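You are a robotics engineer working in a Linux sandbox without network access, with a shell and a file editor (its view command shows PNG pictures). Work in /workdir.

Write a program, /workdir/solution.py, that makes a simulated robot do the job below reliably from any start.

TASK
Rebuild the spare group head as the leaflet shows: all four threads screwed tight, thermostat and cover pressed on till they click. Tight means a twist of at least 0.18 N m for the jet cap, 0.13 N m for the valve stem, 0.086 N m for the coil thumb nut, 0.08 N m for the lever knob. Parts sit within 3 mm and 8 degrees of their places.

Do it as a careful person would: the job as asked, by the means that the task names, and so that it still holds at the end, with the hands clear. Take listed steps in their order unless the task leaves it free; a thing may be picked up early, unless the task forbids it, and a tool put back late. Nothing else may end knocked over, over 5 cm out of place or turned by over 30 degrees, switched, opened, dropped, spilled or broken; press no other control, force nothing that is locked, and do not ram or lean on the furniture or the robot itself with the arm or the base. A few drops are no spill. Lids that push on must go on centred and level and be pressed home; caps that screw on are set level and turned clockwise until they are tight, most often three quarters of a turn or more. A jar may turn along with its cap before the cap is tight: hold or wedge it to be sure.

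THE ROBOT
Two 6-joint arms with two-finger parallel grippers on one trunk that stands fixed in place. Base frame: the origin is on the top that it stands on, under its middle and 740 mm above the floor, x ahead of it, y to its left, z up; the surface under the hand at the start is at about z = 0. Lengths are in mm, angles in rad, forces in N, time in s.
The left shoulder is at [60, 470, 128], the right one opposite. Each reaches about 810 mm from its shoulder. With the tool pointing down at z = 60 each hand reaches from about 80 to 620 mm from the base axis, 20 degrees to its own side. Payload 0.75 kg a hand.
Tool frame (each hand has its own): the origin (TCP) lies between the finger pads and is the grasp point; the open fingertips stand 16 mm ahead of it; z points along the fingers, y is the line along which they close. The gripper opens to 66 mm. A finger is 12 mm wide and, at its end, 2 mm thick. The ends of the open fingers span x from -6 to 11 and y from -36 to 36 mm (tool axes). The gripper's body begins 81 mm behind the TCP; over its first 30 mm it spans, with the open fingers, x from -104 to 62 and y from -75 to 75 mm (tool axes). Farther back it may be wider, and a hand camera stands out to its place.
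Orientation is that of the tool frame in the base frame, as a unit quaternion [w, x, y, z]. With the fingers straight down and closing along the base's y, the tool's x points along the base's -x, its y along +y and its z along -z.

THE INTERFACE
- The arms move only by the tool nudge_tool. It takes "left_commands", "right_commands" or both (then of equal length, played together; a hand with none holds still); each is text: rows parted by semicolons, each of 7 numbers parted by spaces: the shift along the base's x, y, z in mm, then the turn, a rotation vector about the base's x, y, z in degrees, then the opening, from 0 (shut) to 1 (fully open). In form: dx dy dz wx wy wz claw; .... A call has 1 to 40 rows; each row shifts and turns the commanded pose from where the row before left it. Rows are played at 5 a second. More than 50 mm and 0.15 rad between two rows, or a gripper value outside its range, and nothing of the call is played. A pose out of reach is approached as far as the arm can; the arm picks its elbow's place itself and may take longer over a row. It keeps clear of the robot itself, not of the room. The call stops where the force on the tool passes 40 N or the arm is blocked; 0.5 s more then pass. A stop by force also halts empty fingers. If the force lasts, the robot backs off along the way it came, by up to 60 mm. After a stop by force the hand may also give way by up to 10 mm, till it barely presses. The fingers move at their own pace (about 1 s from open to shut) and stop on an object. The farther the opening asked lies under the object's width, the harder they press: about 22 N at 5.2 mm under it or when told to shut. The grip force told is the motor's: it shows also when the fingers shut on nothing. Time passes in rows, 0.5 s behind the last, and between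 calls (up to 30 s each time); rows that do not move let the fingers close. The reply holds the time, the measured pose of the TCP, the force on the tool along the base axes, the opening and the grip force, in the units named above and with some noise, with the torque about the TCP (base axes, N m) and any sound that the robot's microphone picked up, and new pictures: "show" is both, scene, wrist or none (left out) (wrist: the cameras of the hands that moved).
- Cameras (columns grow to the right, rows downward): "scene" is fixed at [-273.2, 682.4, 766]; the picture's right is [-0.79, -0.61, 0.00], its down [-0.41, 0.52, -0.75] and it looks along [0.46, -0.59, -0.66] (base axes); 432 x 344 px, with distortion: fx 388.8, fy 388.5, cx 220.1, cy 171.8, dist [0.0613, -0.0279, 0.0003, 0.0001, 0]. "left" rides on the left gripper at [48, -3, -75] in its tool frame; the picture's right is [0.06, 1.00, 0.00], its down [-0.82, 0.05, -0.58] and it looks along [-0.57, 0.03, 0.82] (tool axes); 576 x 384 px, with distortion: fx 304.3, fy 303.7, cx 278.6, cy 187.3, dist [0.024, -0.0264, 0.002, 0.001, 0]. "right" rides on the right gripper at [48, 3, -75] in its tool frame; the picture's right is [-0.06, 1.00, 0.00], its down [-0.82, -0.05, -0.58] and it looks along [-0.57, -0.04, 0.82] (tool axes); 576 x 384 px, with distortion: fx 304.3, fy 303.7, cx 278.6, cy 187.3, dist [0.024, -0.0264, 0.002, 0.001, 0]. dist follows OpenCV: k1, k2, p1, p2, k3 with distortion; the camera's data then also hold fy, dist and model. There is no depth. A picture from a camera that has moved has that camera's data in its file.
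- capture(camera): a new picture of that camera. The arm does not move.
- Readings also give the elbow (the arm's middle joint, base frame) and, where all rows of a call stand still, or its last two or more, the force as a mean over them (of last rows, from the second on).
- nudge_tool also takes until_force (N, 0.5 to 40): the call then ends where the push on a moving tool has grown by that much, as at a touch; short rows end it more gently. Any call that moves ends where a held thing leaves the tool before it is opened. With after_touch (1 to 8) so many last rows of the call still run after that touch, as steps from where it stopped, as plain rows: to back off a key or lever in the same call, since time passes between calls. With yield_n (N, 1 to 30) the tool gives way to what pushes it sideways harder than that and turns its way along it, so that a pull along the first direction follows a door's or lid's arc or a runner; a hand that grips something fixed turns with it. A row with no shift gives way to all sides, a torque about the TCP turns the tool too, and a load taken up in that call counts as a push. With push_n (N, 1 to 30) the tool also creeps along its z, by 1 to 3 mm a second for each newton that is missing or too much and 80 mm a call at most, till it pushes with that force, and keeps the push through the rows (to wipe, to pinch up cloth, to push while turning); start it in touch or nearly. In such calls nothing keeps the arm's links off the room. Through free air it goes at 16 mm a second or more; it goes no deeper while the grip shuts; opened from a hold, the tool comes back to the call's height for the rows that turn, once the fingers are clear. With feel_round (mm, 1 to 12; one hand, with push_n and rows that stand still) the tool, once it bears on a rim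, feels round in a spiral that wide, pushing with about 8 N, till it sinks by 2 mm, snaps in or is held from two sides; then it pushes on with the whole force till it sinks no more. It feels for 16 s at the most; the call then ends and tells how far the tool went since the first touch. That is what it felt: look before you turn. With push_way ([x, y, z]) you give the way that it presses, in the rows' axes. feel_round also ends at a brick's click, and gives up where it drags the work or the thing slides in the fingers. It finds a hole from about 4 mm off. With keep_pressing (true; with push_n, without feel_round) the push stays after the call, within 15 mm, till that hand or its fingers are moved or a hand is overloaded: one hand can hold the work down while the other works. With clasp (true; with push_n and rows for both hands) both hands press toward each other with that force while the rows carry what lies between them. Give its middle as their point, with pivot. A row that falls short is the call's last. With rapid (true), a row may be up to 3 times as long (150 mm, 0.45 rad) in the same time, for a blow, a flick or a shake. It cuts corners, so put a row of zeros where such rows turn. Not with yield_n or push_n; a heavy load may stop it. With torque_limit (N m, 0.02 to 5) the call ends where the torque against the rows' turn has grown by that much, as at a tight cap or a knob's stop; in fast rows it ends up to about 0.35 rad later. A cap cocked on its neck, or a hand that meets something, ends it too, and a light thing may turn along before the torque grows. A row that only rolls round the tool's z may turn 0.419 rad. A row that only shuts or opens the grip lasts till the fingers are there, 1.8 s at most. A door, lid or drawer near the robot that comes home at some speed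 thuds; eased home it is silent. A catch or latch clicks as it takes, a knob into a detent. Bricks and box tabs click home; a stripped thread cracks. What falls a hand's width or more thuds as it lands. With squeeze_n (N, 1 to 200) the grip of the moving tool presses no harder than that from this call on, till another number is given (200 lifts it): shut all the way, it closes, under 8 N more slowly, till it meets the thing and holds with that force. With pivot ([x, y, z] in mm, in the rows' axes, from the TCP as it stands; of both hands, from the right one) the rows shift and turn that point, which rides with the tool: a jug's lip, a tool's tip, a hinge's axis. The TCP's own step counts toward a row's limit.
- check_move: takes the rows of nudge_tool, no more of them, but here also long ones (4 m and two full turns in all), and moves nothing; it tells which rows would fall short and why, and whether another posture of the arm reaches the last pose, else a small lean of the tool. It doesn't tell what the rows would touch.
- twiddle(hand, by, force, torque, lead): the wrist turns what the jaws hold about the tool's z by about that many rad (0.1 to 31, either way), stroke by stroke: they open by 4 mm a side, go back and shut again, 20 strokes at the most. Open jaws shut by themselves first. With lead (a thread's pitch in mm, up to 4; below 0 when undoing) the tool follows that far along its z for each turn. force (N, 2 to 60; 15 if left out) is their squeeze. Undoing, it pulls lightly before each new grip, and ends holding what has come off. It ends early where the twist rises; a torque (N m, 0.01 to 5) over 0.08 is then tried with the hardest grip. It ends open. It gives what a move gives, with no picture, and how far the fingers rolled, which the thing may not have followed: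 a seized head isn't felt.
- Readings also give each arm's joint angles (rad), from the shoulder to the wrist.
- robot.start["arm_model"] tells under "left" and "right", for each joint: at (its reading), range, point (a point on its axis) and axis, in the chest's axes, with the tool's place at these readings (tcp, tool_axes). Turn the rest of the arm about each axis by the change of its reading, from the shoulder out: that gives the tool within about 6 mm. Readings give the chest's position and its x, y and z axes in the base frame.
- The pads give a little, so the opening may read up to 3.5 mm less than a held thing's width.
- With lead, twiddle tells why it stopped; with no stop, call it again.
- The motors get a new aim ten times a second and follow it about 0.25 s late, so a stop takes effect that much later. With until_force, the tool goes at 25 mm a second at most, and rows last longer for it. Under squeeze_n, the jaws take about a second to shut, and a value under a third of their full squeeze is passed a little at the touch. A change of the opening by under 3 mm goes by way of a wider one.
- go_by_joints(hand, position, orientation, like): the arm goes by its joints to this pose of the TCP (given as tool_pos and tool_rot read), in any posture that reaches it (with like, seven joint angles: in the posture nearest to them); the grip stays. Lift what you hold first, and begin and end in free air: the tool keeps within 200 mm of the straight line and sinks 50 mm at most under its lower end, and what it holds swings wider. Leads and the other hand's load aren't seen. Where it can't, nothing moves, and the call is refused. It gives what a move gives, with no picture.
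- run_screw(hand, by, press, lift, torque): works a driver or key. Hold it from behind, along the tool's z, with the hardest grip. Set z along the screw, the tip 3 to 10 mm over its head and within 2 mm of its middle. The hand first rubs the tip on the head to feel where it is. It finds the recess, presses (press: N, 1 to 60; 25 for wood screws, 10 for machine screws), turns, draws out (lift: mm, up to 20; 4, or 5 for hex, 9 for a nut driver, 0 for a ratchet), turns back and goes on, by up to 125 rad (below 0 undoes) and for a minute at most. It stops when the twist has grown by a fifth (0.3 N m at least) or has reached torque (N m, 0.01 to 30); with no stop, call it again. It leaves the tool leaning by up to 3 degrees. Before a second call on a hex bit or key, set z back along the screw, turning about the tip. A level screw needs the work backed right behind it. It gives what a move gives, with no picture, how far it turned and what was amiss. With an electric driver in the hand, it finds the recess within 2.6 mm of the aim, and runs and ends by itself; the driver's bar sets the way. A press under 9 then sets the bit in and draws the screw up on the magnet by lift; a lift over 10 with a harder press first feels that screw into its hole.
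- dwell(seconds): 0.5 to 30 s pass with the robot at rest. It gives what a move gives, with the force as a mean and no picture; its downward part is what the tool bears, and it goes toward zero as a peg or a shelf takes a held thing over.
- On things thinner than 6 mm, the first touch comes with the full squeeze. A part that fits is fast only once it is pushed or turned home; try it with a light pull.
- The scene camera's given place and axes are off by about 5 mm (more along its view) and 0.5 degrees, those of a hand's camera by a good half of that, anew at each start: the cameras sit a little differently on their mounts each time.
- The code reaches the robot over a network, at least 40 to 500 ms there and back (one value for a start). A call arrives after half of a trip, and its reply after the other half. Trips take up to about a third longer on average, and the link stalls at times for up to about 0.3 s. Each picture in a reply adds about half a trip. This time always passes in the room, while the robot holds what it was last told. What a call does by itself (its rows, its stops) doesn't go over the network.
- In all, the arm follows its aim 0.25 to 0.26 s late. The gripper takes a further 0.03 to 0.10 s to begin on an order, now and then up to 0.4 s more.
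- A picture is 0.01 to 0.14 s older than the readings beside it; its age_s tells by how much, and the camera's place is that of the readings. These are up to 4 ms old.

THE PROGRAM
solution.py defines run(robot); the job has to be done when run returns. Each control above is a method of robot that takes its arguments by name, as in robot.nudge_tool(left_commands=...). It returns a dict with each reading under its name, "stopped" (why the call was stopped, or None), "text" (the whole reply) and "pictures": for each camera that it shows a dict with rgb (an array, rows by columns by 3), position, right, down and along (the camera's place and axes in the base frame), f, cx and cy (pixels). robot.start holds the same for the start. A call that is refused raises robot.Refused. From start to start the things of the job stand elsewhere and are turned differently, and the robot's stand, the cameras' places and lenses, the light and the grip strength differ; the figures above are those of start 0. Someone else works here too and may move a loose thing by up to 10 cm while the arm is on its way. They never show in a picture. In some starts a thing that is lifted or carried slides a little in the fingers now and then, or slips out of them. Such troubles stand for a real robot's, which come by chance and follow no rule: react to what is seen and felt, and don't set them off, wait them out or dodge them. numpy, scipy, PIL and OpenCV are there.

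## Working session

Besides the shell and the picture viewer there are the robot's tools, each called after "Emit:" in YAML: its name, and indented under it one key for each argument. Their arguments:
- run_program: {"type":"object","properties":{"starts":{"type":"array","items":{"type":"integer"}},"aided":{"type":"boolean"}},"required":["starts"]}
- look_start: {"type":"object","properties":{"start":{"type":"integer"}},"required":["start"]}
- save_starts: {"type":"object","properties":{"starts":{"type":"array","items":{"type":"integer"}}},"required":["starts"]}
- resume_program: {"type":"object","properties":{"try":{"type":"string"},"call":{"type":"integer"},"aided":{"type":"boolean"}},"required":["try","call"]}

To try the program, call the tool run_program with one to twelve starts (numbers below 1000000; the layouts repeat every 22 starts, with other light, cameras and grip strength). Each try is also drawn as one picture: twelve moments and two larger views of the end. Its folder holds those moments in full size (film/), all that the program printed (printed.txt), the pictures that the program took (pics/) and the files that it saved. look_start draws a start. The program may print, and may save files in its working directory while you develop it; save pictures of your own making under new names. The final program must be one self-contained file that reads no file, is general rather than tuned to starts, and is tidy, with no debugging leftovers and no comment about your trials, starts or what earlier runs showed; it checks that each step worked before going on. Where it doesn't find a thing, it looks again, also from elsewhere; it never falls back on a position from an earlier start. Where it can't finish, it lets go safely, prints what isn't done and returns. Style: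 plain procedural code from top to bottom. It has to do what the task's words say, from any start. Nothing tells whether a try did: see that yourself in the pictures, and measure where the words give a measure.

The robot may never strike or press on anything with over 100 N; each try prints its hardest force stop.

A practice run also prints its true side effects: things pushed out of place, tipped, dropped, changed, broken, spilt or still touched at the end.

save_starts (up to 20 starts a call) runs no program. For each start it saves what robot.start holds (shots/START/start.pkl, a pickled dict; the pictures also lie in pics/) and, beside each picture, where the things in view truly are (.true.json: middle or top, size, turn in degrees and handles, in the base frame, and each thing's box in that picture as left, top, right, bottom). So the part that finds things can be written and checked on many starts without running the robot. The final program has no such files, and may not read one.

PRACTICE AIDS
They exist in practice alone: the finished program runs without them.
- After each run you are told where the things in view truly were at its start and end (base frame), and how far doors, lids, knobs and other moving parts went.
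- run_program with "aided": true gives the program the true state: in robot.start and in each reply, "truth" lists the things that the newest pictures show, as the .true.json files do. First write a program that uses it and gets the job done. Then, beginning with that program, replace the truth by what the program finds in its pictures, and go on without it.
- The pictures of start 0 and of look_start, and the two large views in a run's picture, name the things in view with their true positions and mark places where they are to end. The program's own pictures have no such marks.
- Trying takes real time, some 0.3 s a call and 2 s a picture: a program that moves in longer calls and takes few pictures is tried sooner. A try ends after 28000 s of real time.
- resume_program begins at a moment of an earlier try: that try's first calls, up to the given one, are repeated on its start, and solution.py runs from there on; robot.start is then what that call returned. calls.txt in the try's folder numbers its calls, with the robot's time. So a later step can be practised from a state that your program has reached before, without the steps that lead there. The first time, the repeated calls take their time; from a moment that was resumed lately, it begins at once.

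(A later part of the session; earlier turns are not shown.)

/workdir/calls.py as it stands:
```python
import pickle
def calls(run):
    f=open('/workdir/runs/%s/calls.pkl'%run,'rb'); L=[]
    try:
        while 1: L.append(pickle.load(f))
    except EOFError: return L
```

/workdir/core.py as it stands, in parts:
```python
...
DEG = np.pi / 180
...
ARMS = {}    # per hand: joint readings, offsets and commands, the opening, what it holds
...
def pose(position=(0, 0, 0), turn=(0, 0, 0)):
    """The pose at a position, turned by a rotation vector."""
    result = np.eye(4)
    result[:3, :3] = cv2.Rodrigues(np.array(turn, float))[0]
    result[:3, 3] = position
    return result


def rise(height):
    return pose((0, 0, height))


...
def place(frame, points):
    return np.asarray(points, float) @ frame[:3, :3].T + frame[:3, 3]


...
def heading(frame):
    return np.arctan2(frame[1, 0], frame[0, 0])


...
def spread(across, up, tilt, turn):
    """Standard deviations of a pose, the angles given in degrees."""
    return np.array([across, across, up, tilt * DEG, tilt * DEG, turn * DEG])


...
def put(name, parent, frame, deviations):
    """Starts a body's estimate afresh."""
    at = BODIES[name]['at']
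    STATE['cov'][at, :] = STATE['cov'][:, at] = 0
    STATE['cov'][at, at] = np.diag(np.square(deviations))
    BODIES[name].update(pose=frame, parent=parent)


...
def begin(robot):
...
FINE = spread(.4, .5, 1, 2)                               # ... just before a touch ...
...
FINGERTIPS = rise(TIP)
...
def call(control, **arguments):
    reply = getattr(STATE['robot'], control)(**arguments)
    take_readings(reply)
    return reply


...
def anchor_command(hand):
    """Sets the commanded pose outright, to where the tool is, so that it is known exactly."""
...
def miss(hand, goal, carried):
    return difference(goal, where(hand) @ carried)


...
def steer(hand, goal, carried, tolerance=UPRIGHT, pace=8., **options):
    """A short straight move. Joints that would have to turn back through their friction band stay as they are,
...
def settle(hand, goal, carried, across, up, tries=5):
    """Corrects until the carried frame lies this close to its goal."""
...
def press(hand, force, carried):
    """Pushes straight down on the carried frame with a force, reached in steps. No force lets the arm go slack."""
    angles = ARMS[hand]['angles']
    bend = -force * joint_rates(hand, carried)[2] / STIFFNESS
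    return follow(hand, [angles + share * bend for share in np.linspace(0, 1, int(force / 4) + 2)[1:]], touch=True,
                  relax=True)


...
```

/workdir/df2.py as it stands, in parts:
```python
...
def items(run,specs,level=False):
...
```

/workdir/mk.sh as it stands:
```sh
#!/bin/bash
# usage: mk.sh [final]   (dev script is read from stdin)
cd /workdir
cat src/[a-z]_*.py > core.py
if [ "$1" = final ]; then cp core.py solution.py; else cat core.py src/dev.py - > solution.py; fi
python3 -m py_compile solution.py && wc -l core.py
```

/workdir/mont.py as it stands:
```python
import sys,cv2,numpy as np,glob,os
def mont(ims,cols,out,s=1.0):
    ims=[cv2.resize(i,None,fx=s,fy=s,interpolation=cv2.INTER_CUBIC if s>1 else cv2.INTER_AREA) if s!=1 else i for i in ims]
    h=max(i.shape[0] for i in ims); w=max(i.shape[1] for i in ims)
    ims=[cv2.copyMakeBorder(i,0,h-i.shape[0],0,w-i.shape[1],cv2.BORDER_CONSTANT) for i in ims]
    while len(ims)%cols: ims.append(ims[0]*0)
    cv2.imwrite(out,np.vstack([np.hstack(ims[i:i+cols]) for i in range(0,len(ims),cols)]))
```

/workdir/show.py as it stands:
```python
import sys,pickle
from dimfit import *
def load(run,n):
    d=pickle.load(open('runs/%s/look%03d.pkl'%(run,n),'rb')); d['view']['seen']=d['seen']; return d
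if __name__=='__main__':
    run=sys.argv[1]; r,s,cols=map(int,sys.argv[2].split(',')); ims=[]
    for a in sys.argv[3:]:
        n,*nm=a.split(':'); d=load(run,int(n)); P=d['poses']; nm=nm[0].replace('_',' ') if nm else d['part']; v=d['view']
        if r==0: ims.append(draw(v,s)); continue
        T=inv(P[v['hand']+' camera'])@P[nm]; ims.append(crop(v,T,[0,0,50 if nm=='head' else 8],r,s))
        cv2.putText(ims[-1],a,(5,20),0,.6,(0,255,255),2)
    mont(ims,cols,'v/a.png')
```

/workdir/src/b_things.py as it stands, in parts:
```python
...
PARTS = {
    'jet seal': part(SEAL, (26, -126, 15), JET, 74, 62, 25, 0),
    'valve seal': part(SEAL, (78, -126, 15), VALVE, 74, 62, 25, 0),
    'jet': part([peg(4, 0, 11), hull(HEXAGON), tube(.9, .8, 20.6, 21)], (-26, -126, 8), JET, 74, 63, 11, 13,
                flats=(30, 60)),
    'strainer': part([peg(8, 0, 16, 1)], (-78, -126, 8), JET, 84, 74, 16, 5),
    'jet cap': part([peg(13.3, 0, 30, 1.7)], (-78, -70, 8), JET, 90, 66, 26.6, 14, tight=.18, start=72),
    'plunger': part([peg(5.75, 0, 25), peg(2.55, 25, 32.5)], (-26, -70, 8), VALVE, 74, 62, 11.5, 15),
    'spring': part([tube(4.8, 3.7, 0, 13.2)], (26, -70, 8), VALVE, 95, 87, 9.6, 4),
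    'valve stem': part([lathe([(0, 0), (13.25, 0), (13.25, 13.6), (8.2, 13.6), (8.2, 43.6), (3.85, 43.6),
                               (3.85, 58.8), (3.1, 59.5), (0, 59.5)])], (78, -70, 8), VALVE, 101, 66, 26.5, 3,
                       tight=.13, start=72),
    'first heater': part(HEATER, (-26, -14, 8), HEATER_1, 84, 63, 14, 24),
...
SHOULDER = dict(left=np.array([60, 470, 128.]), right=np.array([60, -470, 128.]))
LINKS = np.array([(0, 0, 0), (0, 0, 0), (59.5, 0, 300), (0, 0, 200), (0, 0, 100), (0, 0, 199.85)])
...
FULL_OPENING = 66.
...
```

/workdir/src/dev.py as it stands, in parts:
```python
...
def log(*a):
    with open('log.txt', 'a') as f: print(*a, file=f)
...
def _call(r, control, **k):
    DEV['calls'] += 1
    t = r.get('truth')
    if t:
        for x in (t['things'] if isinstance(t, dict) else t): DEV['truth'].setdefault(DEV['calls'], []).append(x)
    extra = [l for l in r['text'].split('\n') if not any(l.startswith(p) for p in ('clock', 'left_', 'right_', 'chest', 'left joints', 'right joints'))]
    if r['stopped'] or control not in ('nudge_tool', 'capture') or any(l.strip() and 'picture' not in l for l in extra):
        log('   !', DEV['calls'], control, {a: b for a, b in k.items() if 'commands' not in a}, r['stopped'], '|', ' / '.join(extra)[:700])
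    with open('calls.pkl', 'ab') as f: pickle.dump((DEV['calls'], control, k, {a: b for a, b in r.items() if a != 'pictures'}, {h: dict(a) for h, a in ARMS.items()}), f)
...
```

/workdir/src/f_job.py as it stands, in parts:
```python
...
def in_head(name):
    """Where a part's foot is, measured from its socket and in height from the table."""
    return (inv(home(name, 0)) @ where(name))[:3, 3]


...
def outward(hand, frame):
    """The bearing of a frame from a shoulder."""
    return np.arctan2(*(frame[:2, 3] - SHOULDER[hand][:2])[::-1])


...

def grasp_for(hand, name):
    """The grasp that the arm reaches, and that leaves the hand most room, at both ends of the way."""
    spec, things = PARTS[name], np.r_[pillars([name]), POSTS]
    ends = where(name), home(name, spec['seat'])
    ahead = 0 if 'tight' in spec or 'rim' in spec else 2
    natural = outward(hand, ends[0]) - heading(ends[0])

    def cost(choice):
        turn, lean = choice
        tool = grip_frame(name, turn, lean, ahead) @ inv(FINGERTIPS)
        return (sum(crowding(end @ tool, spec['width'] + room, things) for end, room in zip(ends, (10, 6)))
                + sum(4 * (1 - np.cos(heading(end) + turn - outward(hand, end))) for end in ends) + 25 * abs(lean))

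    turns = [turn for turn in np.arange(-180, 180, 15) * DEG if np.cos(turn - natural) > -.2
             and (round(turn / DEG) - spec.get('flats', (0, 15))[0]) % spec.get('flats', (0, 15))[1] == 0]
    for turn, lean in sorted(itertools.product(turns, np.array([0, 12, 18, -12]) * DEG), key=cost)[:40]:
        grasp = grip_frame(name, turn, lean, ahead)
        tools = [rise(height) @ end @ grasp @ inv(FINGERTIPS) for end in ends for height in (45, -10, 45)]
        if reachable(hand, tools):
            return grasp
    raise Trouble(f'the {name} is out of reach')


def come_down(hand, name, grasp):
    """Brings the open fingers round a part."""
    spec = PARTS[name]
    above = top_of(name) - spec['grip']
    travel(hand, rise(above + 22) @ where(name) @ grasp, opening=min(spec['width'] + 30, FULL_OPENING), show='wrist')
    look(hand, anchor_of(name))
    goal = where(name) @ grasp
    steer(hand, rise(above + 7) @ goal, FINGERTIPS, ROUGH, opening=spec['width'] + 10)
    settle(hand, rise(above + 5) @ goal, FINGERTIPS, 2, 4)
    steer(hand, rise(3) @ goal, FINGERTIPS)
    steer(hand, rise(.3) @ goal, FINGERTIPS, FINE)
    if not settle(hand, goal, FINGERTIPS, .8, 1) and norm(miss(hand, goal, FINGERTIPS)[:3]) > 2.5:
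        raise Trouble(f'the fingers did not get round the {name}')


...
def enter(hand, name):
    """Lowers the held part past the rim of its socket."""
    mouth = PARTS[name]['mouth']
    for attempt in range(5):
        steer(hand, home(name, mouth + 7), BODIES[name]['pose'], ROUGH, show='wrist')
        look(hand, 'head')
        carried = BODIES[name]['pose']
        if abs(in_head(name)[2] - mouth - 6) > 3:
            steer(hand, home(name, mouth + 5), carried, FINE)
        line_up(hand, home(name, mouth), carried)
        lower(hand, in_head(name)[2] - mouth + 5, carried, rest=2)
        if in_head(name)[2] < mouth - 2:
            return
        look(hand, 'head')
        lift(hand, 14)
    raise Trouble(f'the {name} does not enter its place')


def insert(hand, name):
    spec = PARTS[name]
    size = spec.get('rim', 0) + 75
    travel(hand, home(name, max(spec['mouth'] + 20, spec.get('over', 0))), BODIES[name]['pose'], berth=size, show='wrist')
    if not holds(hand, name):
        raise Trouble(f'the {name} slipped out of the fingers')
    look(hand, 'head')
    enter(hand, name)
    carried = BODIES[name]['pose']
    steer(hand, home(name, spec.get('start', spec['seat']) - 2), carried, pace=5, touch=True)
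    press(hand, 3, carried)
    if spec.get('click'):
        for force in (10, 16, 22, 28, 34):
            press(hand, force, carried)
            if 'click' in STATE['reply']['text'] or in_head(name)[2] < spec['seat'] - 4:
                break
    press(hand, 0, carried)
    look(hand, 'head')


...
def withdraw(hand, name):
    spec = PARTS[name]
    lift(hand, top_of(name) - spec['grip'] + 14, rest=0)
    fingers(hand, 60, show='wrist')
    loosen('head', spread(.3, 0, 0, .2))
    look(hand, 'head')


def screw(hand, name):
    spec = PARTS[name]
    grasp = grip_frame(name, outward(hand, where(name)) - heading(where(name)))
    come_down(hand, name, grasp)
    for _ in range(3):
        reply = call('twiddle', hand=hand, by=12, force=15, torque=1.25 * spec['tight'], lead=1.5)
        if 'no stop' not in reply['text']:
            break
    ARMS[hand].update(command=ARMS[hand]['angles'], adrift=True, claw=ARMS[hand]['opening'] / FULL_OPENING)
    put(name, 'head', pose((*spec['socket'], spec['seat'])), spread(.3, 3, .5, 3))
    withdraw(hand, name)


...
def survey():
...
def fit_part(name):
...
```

```bash
cd /workdir && tail -n +24 runs/012_start7/log.txt | cut -c1-250; head -1 runs/012_start*/log.txt; tail -n 2 runs/012_start*/log.txt
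```

```text
== pick right jacket  call 12  t 52
  grasp turn 150 lean 0 checks 1
  13 r TR t56 z110.0 err -0.48  2.36  0.84 rot  0.2  0.2  0.0 lead 0++0-+ w32.2 F[0.8, 0.4, 1.2]
 LOOK 11 call 13 jacket 0.45/191
  14 r st t58 z95.0 err  1.19  0.33 -0.06 rot  0.1  0.2 -0.1 lead 0++0-0 w12.1 F[-0.2, 0.6, 1.5]
  15 r st t60 z73.0 err -0.46  0.88  0.01 rot  0.1  0.2  0.3 lead +++0-0 w12.1 F[0.6, 1.2, 1.9]
  16 r st t61 z70.3 err  0.71 -0.79 -0.21 rot -0.4  0.4 -0.1 lead 0++00+ w12.1 F[-1.3, -0.2, 0.8]
  17 r st t63 z70.0 err -0.89 -0.37 -0.17 rot -0.4  0.5  0.3 lead ++0-0+ w12.1 F[0.1, 0.4, 1.2]
  18 r st t64 z70.0 err -0.56 -0.81 -0.56 rot -0.5  0.5  0.1 lead -+0--+ w12.1 F[0.0, 0.6, 1.4]
  19 r st t65 z70.0 err -0.46 -1.17 -0.84 rot -0.6  0.5  0.1 lead -+-0-+ w12.1 F[-0.4, -1.7, -0.9]
  20 r st t67 z70.0 err  0.03 -1.08 -0.64 rot -0.6  0.4 -0.4 lead -+-00- w12.1 F[0.1, -1.9, -1.2]
  21 r st t68 z70.0 err -1.29  1.46  0.63 rot -0.4  0.3  0.1 lead 0+-0-- w12.1 F[-0.9, -1.9, 0.4]
  22 fingers 0.0 -> 2.3 F33.3
  23 r st t71 z88.7 err -0.52 -1.45 -1.78 rot -0.4  0.2 -0.1 lead 0---++ w2.3 F[0.2, 1.0, -4.7]
== insert right jacket  call 23  t 71
  24 r TR t76 z140.0 err -0.45 -5.10 -2.36 rot  0.3  0.1 -0.1 lead ++--++ w2.2 F[-0.6, -5.7, -4.5]
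 LOOK 12 call 24 head 0.68/374 jacket 0.60/132 [  4.22 -56.47  78.08] [-0.44 -0.26]
    truth chrome jacket [  4.7   -2.76 177.  ] tilt 1 yaw -98.0 [136.0, 219.0] est [  3.6   -1.73 177.36] {}
  25 r st t80 z69.0 err  0.27 -0.05 -1.54 rot -0.3 -0.1 -0.2 lead +-+--- w2.3 F[0.6, 6.7, -0.8]
 LOOK 13 call 25 head 0.66/384 jacket 0.53/117 [  4.44 -56.22  77.73] [-0.44 -0.45]
    truth chrome jacket [ -0.1   -0.34 107.  ] tilt 0 yaw -97.0 [66.0, 147.0] est [ -1.01  -0.35 107.85] {}
  28 r LU  t84 -> True at [-0.74  0.41 68.58] tilt [-0.11 -0.13] --+0-0 w2.3 F[0.9, 4.0, -2.0]
  29 r LO 11.579850886851318 t87 -> True at [ 0.58  0.34 57.52] tilt [-1.39  0.25] -++--+ w2.3 F[-0.6, -0.4, -0.7]
  30 r st t88 z48.0 err  0.33  1.69  3.03 rot -0.7 -0.0 -2.0 lead -++--+ w2.3 F[-1.5, 1.5, 12.6]
  31 r PR 3 t90 -> True at [-1.81 -0.32 50.6 ] tilt [-0.48  0.52] ++++-0 w2.2 F[1.3, 0.4, 10.4]
  32 r PR 0 t91 -> True at [-1.62 -0.3  50.49] tilt [-0.48  0.58] 0+0000 w2.2 F[0.5, -0.1, 4.2]
 LOOK 14 call 33 head 0.59/358 jacket 0.56/88 [  4.47 -56.2   77.74] [-0.41 -0.45]
    truth chrome jacket [-1.01  0.75 90.  ] tilt 0 yaw -99.0 [50.0, 130.0] est [-2.06  0.19 90.3 ] {}
== release right jacket  call 33  t 92
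  34 fingers 9.0 -> 8.5 F0.0
  35 r st t96 z143.8 err  0.35 -0.86  1.71 rot  0.5 -0.1 -0.1 lead +00000 w8.5 F[0.5, -5.2, -1.8]
  36 fingers 60.0 -> 60.2 F0.0
 LOOK 15 call 36 head 0.62/403 jacket 0.61/130
    truth chrome jacket [-1.01  0.75 90.  ] tilt 0 yaw -99.0 [50.0, 130.0] est [-0.28  0.45 88.69] {}
  37 r TR t103 z190.0 err -1.11 -1.13  0.45 rot -0.2  0.0 -0.3 lead --+00- w60.2 F[1.9, 2.2, 1.3]
== pick left lever knob  call 37  t 103
  grasp turn 30 lean 0 checks 1
  38 l TR t107 z68.0 err  0.04  0.58  1.07 rot -0.1  0.0 -0.0 lead 0++0-0 w54.9 F[0.4, -0.9, 0.9]
 LOOK 16 call 38 mat 0.68/59 lever_knob 0.71/100
  39 l st t110 z53.1 err -0.48  0.04 -0.13 rot -0.0 -0.1  0.0 lead -++0-0 w34.9 F[-0.1, -0.8, 1.6]
  40 l st t111 z31.1 err  0.55 -0.30 -0.35 rot -0.0 -0.1  0.1 lead -++0-0 w34.9 F[0.6, -0.2, 1.8]
  41 l st t113 z28.4 err  0.06  0.37 -1.43 rot  0.3  0.3  0.2 lead -++000 w34.9 F[-0.3, 0.6, 0.8]
  42 l st t114 z28.1 err -0.15  0.62 -1.36 rot  0.4  0.3  0.2 lead -++00- w34.9 F[-0.6, 0.9, 1.1]
  43 l st t116 z28.1 err  0.34  0.80 -1.57 rot  0.5  0.2  0.1 lead -+-+0- w34.9 F[-0.3, 2.1, 0.6]
  44 l st t117 z28.1 err -0.87 -0.26 -0.72 rot  0.5  0.5 -0.3 lead ++--++ w34.9 F[-1.5, 2.5, -0.7]
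  45 l st t118 z28.1 err  0.24  0.78 -0.38 rot  0.7  0.4 -0.1 lead -+-00+ w34.9 F[-0.3, 0.8, 0.1]
  46 l st t120 z28.1 err -1.10 -0.36 -0.22 rot  0.6  0.5  0.1 lead ++--00 w34.9 F[-0.9, 0.9, 0.0]
  47 fingers 0.0 -> 24.1 F32.8
  48 l st t123 z46.1 err -0.90  1.06 -0.35 rot  0.3  0.2 -0.0 lead 0--000 w24.1 F[-0.1, 0.0, -1.3]
== insert left lever knob  call 48  t 123
  49 l TR t128 z118.9 err -1.42 -1.15 -16.85 rot  1.6  0.5 -0.5 lead 0+-+++ w24.1 F[2.0, -7.9, 0.7]
 LOOK 17 call 49 head 0.72/145 lever_knob 0.61/130 jacket 0.35/90 [ 0.08 -0.02 35.44] [0.77 0.07]
    truth chrome jacket [-1.01  0.75 90.  ] tilt 0 yaw -99.0 [50.0, 130.0] est [103.1   -1.17 121.65] {}
   ! 50 nudge_tool {'show': 'wrist'} stopped in row 5 (left hand): the force on the tool passed its limit at 49 N (the readings are from after the stop); the commanded pose is now the measured one | stops so far: 1, the hardest at 49 N / stopped in r
  50 l st t130 z105.9 err -15.28 31.74 -26.30 rot 12.4  3.3 -2.0 lead 0++0-0 w24.0 F[-0.4, 2.5, 0.8]
 LOOK 18 call 50 head 0.50/318 lever_knob 0.08/129 jacket 0.48/122 [ 0.11 -0.04 35.56] [0.67 0.03]
    truth spare group head [19. -0. 50.] tilt 0 yaw -85.0 [0.0, 99.0] est [ 72.83 -11.81  99.51] {}
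   ! 51 nudge_tool {} None | stops so far: 1, the hardest at 49 N
  51 l st t133 z103.8 err  1.59 -3.50  5.70 rot  1.4  0.7 -0.1 lead -+---+ w23.8 F[0.9, -2.8, 0.6]
   ! 52 nudge_tool {} None | stops so far: 1, the hardest at 49 N
  52 l LU  t135 -> True at [-0.12  0.27 98.95] tilt [3.06 0.78] ++--++ w23.9 F[1.4, -2.2, 5.2]
   ! 53 nudge_tool {} None | stops so far: 1, the hardest at 49 N
  53 l LO 4.950467636314656 t136 -> True at [ -0.94  -1.82 106.42] tilt [2.83 0.68] 0++--- w23.9 F[-1.3, 5.6, -1.9]
   ! 54 nudge_tool {'show': 'wrist'} None | stops so far: 1, the hardest at 49 N
 LOOK 19 call 54 head 0.66/138 lever_knob 0.28/128 jacket 0.47/96 [ 0.03 -0.03 35.4 ] [0.91 0.14]
    truth chrome jacket [-1.1  -0.25 90.  ] tilt 0 yaw -99.0 [50.0, 130.0] est [101.28  -1.32 125.34] {}
   ! 55 nudge_tool {} None | stops so far: 1, the hardest at 49 N
  55 l st t140 z139.6 err -1.46  6.46 -9.41 rot  1.0  0.2 -0.3 lead 0+-0++ w23.9 F[1.2, -6.8, 1.2]
   ! 56 nudge_tool {'show': 'wrist'} None | stops so far: 1, the hardest at 49 N
  56 l st t141 z105.8 err  0.69 -2.30 10.94 rot -0.8 -0.3  0.0 lead 0-+--+ w23.9 F[1.7, -8.3, 2.2]
 LOOK 20 call 56 head 0.77/158 lever_knob 0.27/128 [ 0.   -0.04 35.3 ] [1.02 0.23]
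    truth chrome jacket [-1.1  -0.25 90.  ] tilt 0 yaw -99.0 [50.0, 130.0] est [103.53   0.41 135.81] {}
   ! 57 nudge_tool {} None | stops so far: 1, the hardest at 49 N
  57 l st t143 z103.8 err  0.36 -2.38 13.89 rot -1.2 -0.3 -0.0 lead 0-+--+ w23.9 F[2.3, -8.4, 1.2]
   ! 58 nudge_tool {} None | stops so far: 1, the hardest at 49 N
   ! 59 nudge_tool {} None | stops so far: 1, the hardest at 49 N
   ! 60 nudge_tool {} None | stops so far: 1, the hardest at 49 N
   ! 61 nudge_tool {} None | stops so far: 1, the hardest at 49 N
   ! 62 nudge_tool {} None | stops so far: 1, the hardest at 49 N
   ! 63 nudge_tool {} None | stops so far: 1, the hardest at 49 N
  63 l LU  t151 -> False at [  2.68   0.97 124.95] tilt [-1.84 -0.41] +000-- w23.9 F[-0.7, 4.3, -2.2]
   ! 64 nudge_tool {} None | stops so far: 1, the hardest at 49 N
  64 l LO 30.945357521610916 t155 -> True at [ 1.33 -0.4  98.24] tilt [0.62 0.  ] 0+-000 w23.9 F[-0.6, 5.2, 3.7]
   ! 65 nudge_tool {'show': 'wrist'} None | stops so far: 1, the hardest at 49 N
 LOOK 21 call 65 head 0.75/142 lever_knob 0.33/129 jacket 0.49/88 [ 0.04 -0.05 35.22] [1.01 0.3 ]
    truth chrome jacket [-1.1  -0.25 90.  ] tilt 0 yaw -99.0 [50.0, 130.0] est [102.95  -0.35 117.34] {}
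   ! 66 nudge_tool {} None | stops so far: 1, the hardest at 49 N
  66 l st t158 z131.4 err -1.65  5.16 -1.36 rot  1.0  0.2  0.0 lead 0+-0+- w23.9 F[-1.2, 7.1, -2.3]
   ! 67 nudge_tool {'show': 'wrist'} None | stops so far: 1, the hardest at 49 N
  67 l st t160 z105.8 err -1.03  1.80 -7.47 rot  1.6  0.6 -0.0 lead -+---0 w24.0 F[-1.1, -2.0, 5.3]
 LOOK 22 call 67 head 0.72/126 lever_knob 0.27/130 [ 0.05 -0.05 35.15] [1.06 0.37]
    truth chrome jacket [-1.1  -0.25 90.  ] tilt 0 yaw -99.0 [50.0, 130.0] est [ 99.88  -0.57 117.59] {}
   ! 68 nudge_tool {} None | stops so far: 1, the hardest at 49 N
  68 l st t161 z103.8 err -0.53  3.08 -4.97 rot  1.8  0.8 -0.0 lead -+--+0 w24.0 F[-1.4, 6.4, -2.3]
   ! 69 nudge_tool {} None | stops so far: 1, the hardest at 49 N
   ! 70 nudge_tool {} None | stops so far: 1, the hardest at 49 N
   ! 71 nudge_tool {} None | stops so far: 1, the hardest at 49 N
   ! 72 nudge_tool {} None | stops so far: 1, the hardest at 49 N
   ! 73 nudge_tool {} None | stops so far: 1, the hardest at 49 N
   ! 74 nudge_tool {} None | stops so far: 1, the hardest at 49 N
  74 l LU  t170 -> False at [  1.38  -0.19 107.53] tilt [0.58 0.41] -00--- w23.8 F[-1.7, 6.7, -2.1]
   ! 75 nudge_tool {} None | stops so far: 1, the hardest at 49 N
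  75 l LO 13.52977841809664 t172 -> True at [ 2.28  0.81 97.95] tilt [1.07 0.31] -+--0- w23.8 F[-1.1, 3.9, 4.0]
   ! 76 nudge_tool {'show': 'wrist'} None | stops so far: 1, the hardest at 49 N
 LOOK 23 call 76 head 0.72/138 lever_knob 0.32/130 [ 0.09 -0.06 35.12] [1.01 0.43]
    truth spare group head [19. -0. 50.] tilt 0 yaw -85.0 [0.0, 99.0] est [104.04   0.85 116.79] {}
   ! 77 nudge_tool {} None | stops so far: 1, the hardest at 49 N
  77 l st t175 z130.7 err -0.58  2.78 -2.56 rot  1.2  0.2  0.0 lead -++--- w23.8 F[-1.4, 5.0, -0.8]
   ! 78 nudge_tool {'show': 'wrist'} None | stops so far: 1, the hardest at 49 N
  78 l st t176 z105.8 err -2.13  1.76  0.78 rot  0.7  0.3 -0.1 lead +-+--- w23.8 F[1.6, -7.7, 1.1]
 LOOK 24 call 78 head 0.70/141 lever_knob 0.31/130 [ 0.05 -0.07 35.08] [1.12 0.49]
    truth chrome jacket [-1.1  -0.25 90.  ] tilt 0 yaw -99.0 [50.0, 130.0] est [ 99.74  -1.84 125.67] {}
   ! 79 nudge_tool {} None | stops so far: 1, the hardest at 49 N
   ! 80 nudge_tool {} None | stops so far: 1, the hardest at 49 N
   ! 81 nudge_tool {} None | stops so far: 1, the hardest at 49 N
   ! 82 nudge_tool {} None | stops so far: 1, the hardest at 49 N
   ! 83 nudge_tool {} None | stops so far: 1, the hardest at 49 N
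   ! 84 nudge_tool {} None | stops so far: 1, the hardest at 49 N
  84 l LU  t185 -> False at [ -0.84  -0.24 111.53] tilt [-0.43  0.04] +0---- w23.8 F[0.6, -3.7, 0.1]
   ! 85 nudge_tool {} None | stops so far: 1, the hardest at 49 N
  85 l LO 17.53265948678674 t188 -> True at [-1.22 -1.   98.42] tilt [0.63 0.1 ] 0+--+- w23.8 F[0.9, -2.9, 6.2]
   ! 86 nudge_tool {'show': 'wrist'} None | stops so far: 1, the hardest at 49 N
 LOOK 25 call 86 head 0.72/128 lever_knob 0.30/129 jacket 0.49/92 [ 0.04 -0.08 35.04] [1.21 0.53]
    truth chrome jacket [-1.1  -0.25 90.  ] tilt 0 yaw -99.0 [50.0, 130.0] est [100.56  -1.04 117.4 ] {}
   ! 87 nudge_tool {} None | stops so far: 1, the hardest at 49 N
  87 l st t191 z131.3 err -0.76  2.22  1.66 rot  0.4 -0.0  0.1 lead 0+--0- w23.8 F[-2.1, 7.3, -2.4]
   ! 88 nudge_tool {'show': 'wrist'} None | stops so far: 1, the hardest at 49 N
  88 l st t193 z105.8 err -1.14 -0.93 -4.66 rot  0.4  0.2  0.0 lead -+0-0- w23.8 F[1.2, -4.0, 1.9]
 LOOK 26 call 88 head 0.72/141 lever_knob 0.33/129 [ 0.05 -0.09 35.02] [1.21 0.56]
    truth chrome jacket [-1.1  -0.25 90.  ] tilt 0 yaw -99.0 [50.0, 130.0] est [102.17  -1.12 120.4 ] {}
   ! 89 nudge_tool {} None | stops so far: 1, the hardest at 49 N
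  89 l st t194 z103.8 err  0.37  1.06 -0.74 rot  0.7  0.3  0.0 lead -+--+- w23.8 F[-1.6, 5.4, -2.6]
   ! 90 nudge_tool {} None | stops so far: 1, the hardest at 49 N
   ! 91 nudge_tool {} None | stops so far: 1, the hardest at 49 N
   ! 92 nudge_tool {} None | stops so far: 1, the hardest at 49 N
   ! 93 nudge_tool {} None | stops so far: 1, the hardest at 49 N
   ! 94 nudge_tool {} None | stops so far: 1, the hardest at 49 N
   ! 95 nudge_tool {} None | stops so far: 1, the hardest at 49 N
  95 l LU  t203 -> False at [  0.23  -0.52 104.36] tilt [0.44 0.16] ++--+- w23.8 F[-0.6, 1.7, -0.6]
   ! 96 nudge_tool {} None | stops so far: 1, the hardest at 49 N
  96 l LO 10.364486144033876 t205 -> True at [  2.24  -0.35 100.83] tilt [0.25 0.06] ++--+- w23.8 F[0.9, -3.0, 1.9]
   ! 97 nudge_tool {'show': 'wrist'} None | stops so far: 1, the hardest at 49 N
 LOOK 27 call 97 head 0.72/147 lever_knob 0.30/129 [ 0.07 -0.09 35.  ] [1.17 0.57]
    truth chrome jacket [-1.1  -0.25 90.  ] tilt 0 yaw -99.0 [50.0, 130.0] est [103.35  -0.19 119.39] {}
   ! 98 nudge_tool {} None | stops so far: 1, the hardest at 49 N
  98 l st t208 z133.2 err  0.39 -1.96  1.88 rot -0.6 -0.2  0.1 lead ++0-+- w23.8 F[1.0, -3.2, 2.0]
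1797874398.7501729
Traceback (most recent call last):
  File "solution.py", line 1144, in run
    try: script(robot)
         ~~~~~~^^^^^^^
  File "solution.py", line 1157, in script
    for name in todo: fit_part(name)
                      ~~~~~~~~^^^^^^
  File "solution.py", line 1055, in fit_part
    insert(hand, name)
    ~~~~~~^^^^^^^^^^^^
  File "solution.py", line 1131, in g
    checkpoint(name + ' ' + ' '.join(x for x in a if isinstance(x, str))); return f(*a, **k)
                                                                                  ~^^^^^^^^^
  File "solution.py", line 971, in insert
    enter(hand, name)
    ~~~~~^^^^^^^^^^^^
  File "solution.py", line 961, in enter
    raise Trouble(f'the {name} does not enter its place')
<run_path>.Trouble: the lever knob does not enter its place

END calls 98 clock 208.0 cpu 17.711219249
==> runs/012_start0/log.txt <==
/workdir/runs/012_start0 1797874093.3010848 0

==> runs/012_start5/log.txt <==
/workdir/runs/012_start5 1797874095.391592 5

==> runs/012_start6/log.txt <==
/workdir/runs/012_start6 1797874094.0758286 6

==> runs/012_start7/log.txt <==
/workdir/runs/012_start7 1797874093.66943 7
==> runs/012_start0/log.txt <==
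1797874545.7415054
END calls 130 clock 285.8 cpu 25.732225238

==> runs/012_start5/log.txt <==

END calls 66 clock 134.6 cpu 16.771251494

==> runs/012_start6/log.txt <==

END calls 99 clock 195.3 cpu 20.089069832

==> runs/012_start7/log.txt <==

END calls 98 clock 208.0 cpu 17.711219249
```

```bash
cd /workdir
ls runs/012_start5/pics | tail -5; ls runs/012_start5/film; python3 - <<'E'
import cv2,glob
from mont import mont
f=sorted(glob.glob('/workdir/runs/012_start5/pics/*left.png'))[-2:]
ims=[cv2.resize(cv2.imread(x)[::-1,::-1],None,fx=1.4,fy=1.4,interpolation=cv2.INTER_CUBIC) for x in f]
mont(ims,2,'v/a.png')
E
```

```text
075_left.png
078_left.json
078_left.png
088_left.json
088_left.png
00_0s.png
01_17s.png
02_34s.png
03_43s.png
04_54s.png
05_67s.png
06_78s.png
07_91s.png
08_103s.png
09_109s.png
10_123s.png
11_135s.png
```

View /workdir/v/a.png

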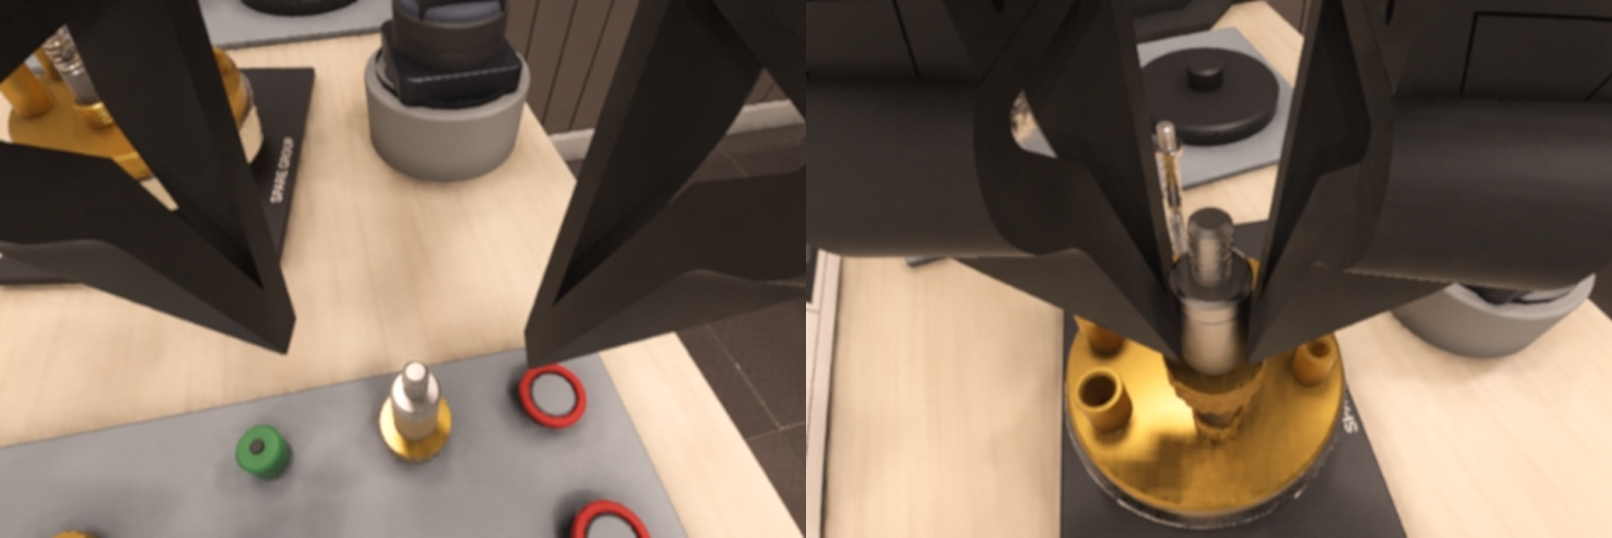

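```bash
cd /workdir && OPENBLAS_NUM_THREADS=1 python3 show.py 012_start5 45,6,3 8:valve_stem 11:valve_stem 18:valve_stem 23:valve_stem 7:valve_stem 22:valve_stem; python3 - <<'E'
from calls import *
L=calls('012_start5')
for c in L[61:66]: print(c[0],c[1],{k:v for k,v in c[2].items()},c[3]['left_tool_pos'],c[3]['left_grip_width'],c[3]['left_gripper_force'],c[3]['clock'])
E
```

```text
62 nudge_tool {'left_commands': '-2.3873 0.4693 -0.2357 0.0583 -0.0002 -0.4852 0.5530;0.0000 0.0000 0.0000 0.0000 0.0000 0.0000 0.5530'} [52.6, 189.1, 25.9] 36.6 0.1 127.6
63 nudge_tool {'left_commands': '3.0632 -4.9827 2.8609 -0.7001 0.0018 0.6198 0.5530;0.0000 0.0000 0.0000 0.0000 0.0000 0.0000 0.5530'} [53.4, 187.6, 26.6] 36.6 0.1 128.6
64 nudge_tool {'left_commands': '0.0000 0.0000 0.0000 0.0000 0.0000 0.0000 0.0000', 'squeeze_n': 200} [53.8, 187.4, 26.6] 26.4 29.1 129.7
65 nudge_tool {'left_commands': '-0.1592 -1.8164 13.2745 -1.2661 0.0396 -0.0502 0.0000;-0.1397 0.1975 6.0165 -0.0015 0.0359 -0.0449 0.0000;-0.1358 0.1980 6.0160 -0.0014 0.0347 -0.0456 0.0000'} [54.0, 187.6, 43.2] 16.3 11.0 130.9
66 nudge_tool {'left_commands': '-0.2987 0.1762 14.1604 -0.1573 0.0755 -0.1059 0.0000;-0.4509 0.8132 22.3291 -0.0054 0.1119 -0.1824 0.0000;-0.4374 0.9270 25.2418 -0.0060 0.1050 -0.2125 0.0000;-0.3226 0.8239 22.3010 -0.0051 0.0741 -0.1910 0.0000;-0.1749 0.5426 14.6365 -0.0033 0.0379 -0.1266 0.0000;9.6691 -13.7013 -7.4583 1.3666 -0.0631 -0.8659 0.0000;13.6383 -18.2176 0.3194 -0.0897 -0.1442 -1.1518 0.0000;16.8670 -22.5789 0.4559 -0.1580 -0.2107 -1.4432 0.0000;18.4861 -24.7863 0.5704 -0.1511 -0.2166 -1.6096 0.0000;18.4011 -24.7192 0.6430 -0.1331 -0.2027 -1.6312 0.0000;16.6427 -22.3963 0.6468 -0.1089 -0.1744 -1.5008 0.0000;13.4853 -18.1706 0.5696 -0.0818 -0.1366 -1.2349 0.0000;9.4041 -12.6810 0.4211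 -0.0541 -0.0935 -0.8718 0.0000;0.0000 0.0000 0.0000 0.0000 0.0000 0.0000 0.0000;0.0000 0.0000 0.0000 0.0000 0.0000 0.0000 0.0000', 'show': 'wrist'} [168.8, 29.4, 143.0] 15.6 29.0 134.6
```

View /workdir/v/a.png

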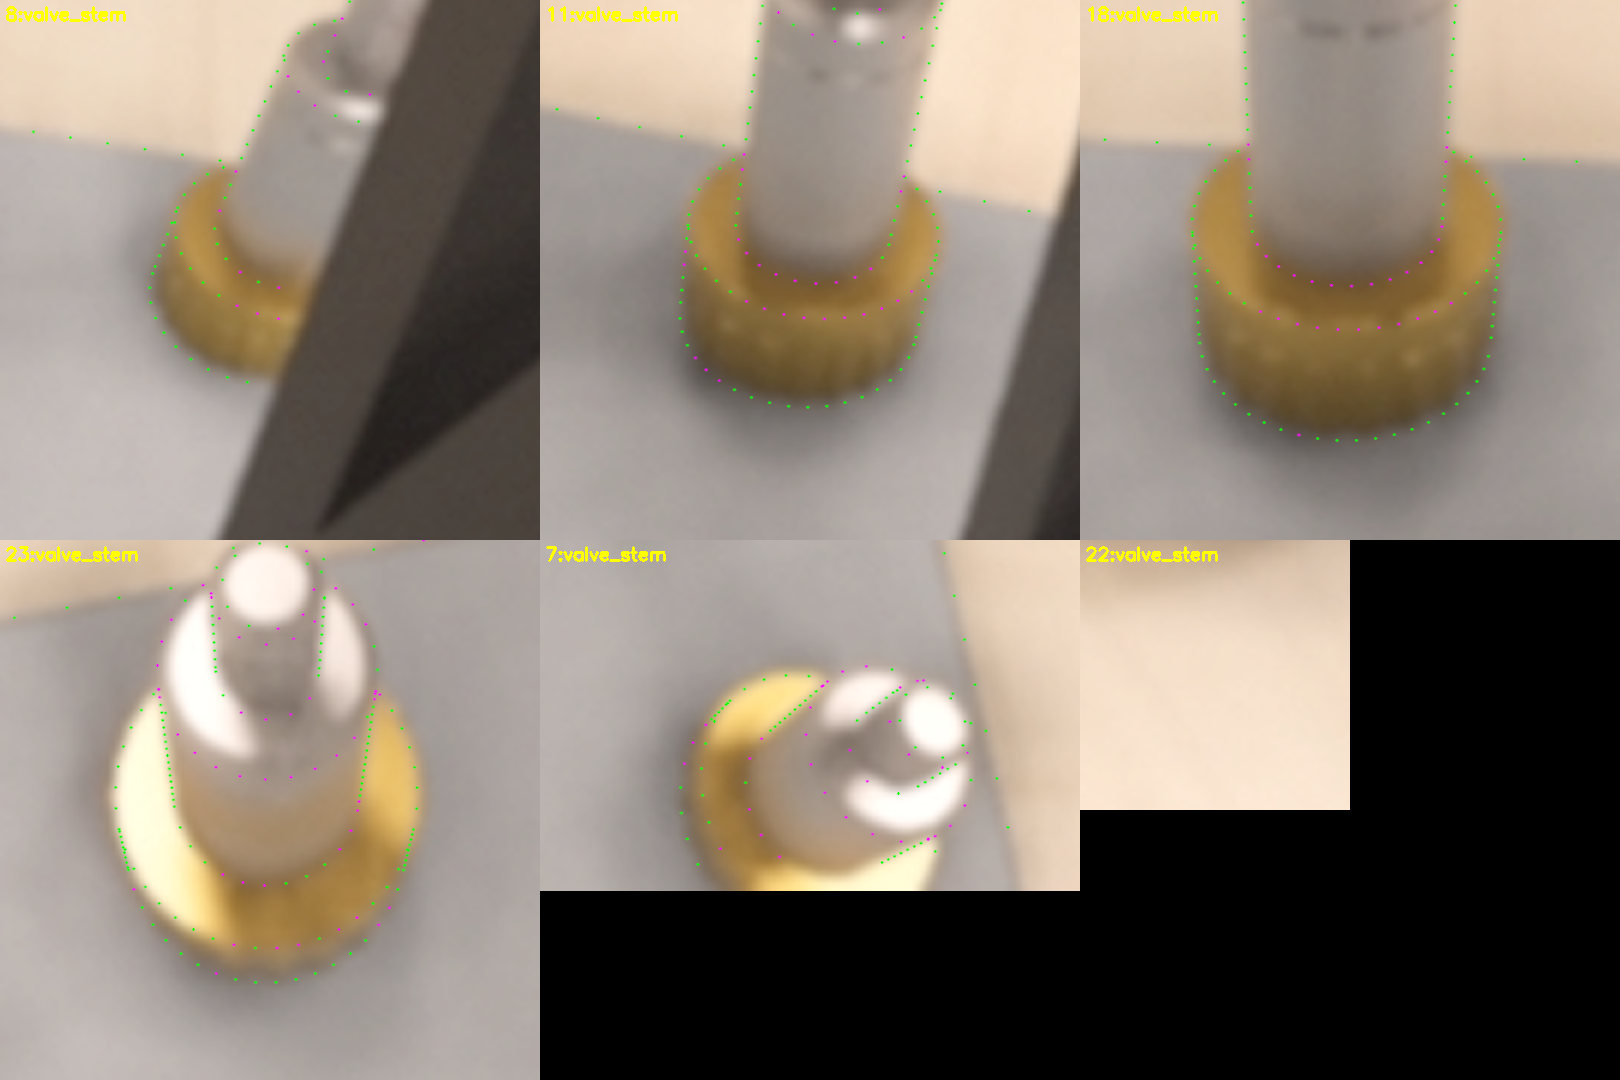

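```bash
cd /workdir && python3 - <<'E'
p='src/f_job.py'; s=open(p).read()
s=s.replace('''                + sum(4 * (1 - np.cos(heading(end) + turn - outward(hand, end))) for end in ends) + 25 * abs(lean))
''','''                + sum(4 * (1 - np.cos(heading(end) + turn - outward(hand, end))) for end in ends) + 25 * abs(lean)
                + sum(strain(hand, end @ tool) for end in ends))
''')
s=s.replace("np.array([0, 12, 18, -12]) * DEG","np.array([0, 12, 18, -12, -22]) * DEG")
s=s.replace('''def grasp_for(hand, name):''','''def strain(hand, tool):
    """How near to being stretched out the arm is at this tool pose."""
    return (max(0, norm(place(tool, -LINKS[5]) - SHOULDER[hand]) - 520) / 10) ** 2


def grasp_for(hand, name):''')
s=s.replace('''    steer(hand, rise(3) @ goal, FINGERTIPS)
    steer(hand, rise(.3) @ goal, FINGERTIPS, FINE)
    if not settle(hand, goal, FINGERTIPS, .8, 1) and norm(miss(hand, goal, FINGERTIPS)[:3]) > 2.5:
''','''    steer(hand, rise(.5) @ goal, FINGERTIPS)
    if not settle(hand, goal, FINGERTIPS, 1.2, 1.1, 3) and norm(miss(hand, goal, FINGERTIPS)[:3]) > 2.5:
''')
s=s.replace('''        if in_head(name)[2] < mouth - 2:
            return
''','''        if in_head(name)[2] > mouth - 2:
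            press(hand, 4, carried)
        if in_head(name)[2] < mouth - 2:
            return
''')
s=s.replace('''    for _ in range(3):
        reply = call('twiddle', hand=hand, by=12, force=15, torque=1.25 * spec['tight'], lead=1.5)
        if 'no stop' not in reply['text']:
            break
    ARMS[hand].update(command=ARMS[hand]['angles'], adrift=True, claw=ARMS[hand]['opening'] / FULL_OPENING)
    put(name, 'head', pose((*spec['socket'], spec['seat'])), spread(.3, 3, .5, 3))
    withdraw(hand, name)
''','''    reply = call('twiddle', hand=hand, by=31, force=15, torque=1.25 * spec['tight'], lead=1.5)
    ARMS[hand].update(command=ARMS[hand]['angles'], adrift=True, claw=ARMS[hand]['opening'] / FULL_OPENING)
    put(name, 'head', pose((*spec['socket'], spec['seat'])), spread(.3, 3, .5, 3))
    withdraw(hand, name)
    anchor_command(hand)
''')
s=s.replace("    press(hand, 3, carried)\n    if spec","    if spec")
s=s.replace("spec.get('start', spec['seat']) - 2), carried","spec.get('start', spec['seat']) - 1.5), carried")
open(p,'w').write(s)
p='src/b_things.py'; s=open(p).read()
s=s.replace("tight=.18, start=72","tight=.18, start=70").replace("tight=.13, start=72","tight=.13, start=70").replace("VALVE, 95, 87, 9.6","VALVE, 95, 88, 9.6").replace("VALVE, 101, 66","VALVE, 102, 66")
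open(p,'w').write(s)
p='src/dev.py'; s=open(p).read()
s=s.replace("'left joints', 'right joints'))]","'left joints', 'right joints', 'stops so far'))]").replace("not in ('nudge_tool', 'capture')","not in ('nudge_tool', 'go_by_joints')")
open(p,'w').write(s)
E
cat > lv.sh <<'E'
#!/bin/bash
# compact log view: lv.sh RUN [from-pattern] [extra grep]
f=/workdir/runs/$1/log.txt
sed -n "/${2:-.}/,\$p" $f | grep -E "^==|^   !|truth|LO |PR |LOOK|Trouble|Error|END|grasp|NOTE${3:+|$3}" | sed -E 's/ +/ /g; s/\[ /[/g; s/\{\}//; s/(LO [0-9]+\.[0-9])[0-9]+/\1/; s/-> True at//' | cut -c1-${W:-170}
E
chmod +x lv.sh
./mk.sh <<'E'
def script(robot):
    k = int(os.getcwd().split('start')[-1]) if 'start' in os.getcwd() else -1
    begin(robot); survey()
    names = list(PARTS)
    todo = {0: names[4:5], 5: names[5:8] + names[12:15], 1: names[1:2] + names[5:8], 6: names[10:12], 7: names[15:], 8: names[15:]}.get(k, names)
    for name in todo: fit_part(name)
E
OPENBLAS_NUM_THREADS=1 python3 fake.py; tail -3 /tmp/fk/log.txt
```

```text
1072 core.py
Traceback (most recent call last):
  File "<string>", line 1148, in run
  File "<string>", line 1160, in script
  File "<string>", line 1058, in fit_part
  File "<string>", line 1135, in g
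  File "<string>", line 937, in pick
  File "<string>", line 928, in come_down
Trouble: the fingers did not get round the plunger

Trouble: the fingers did not get round the plunger

END calls 114 clock 120.60000000000117 cpu 12.204539671
```

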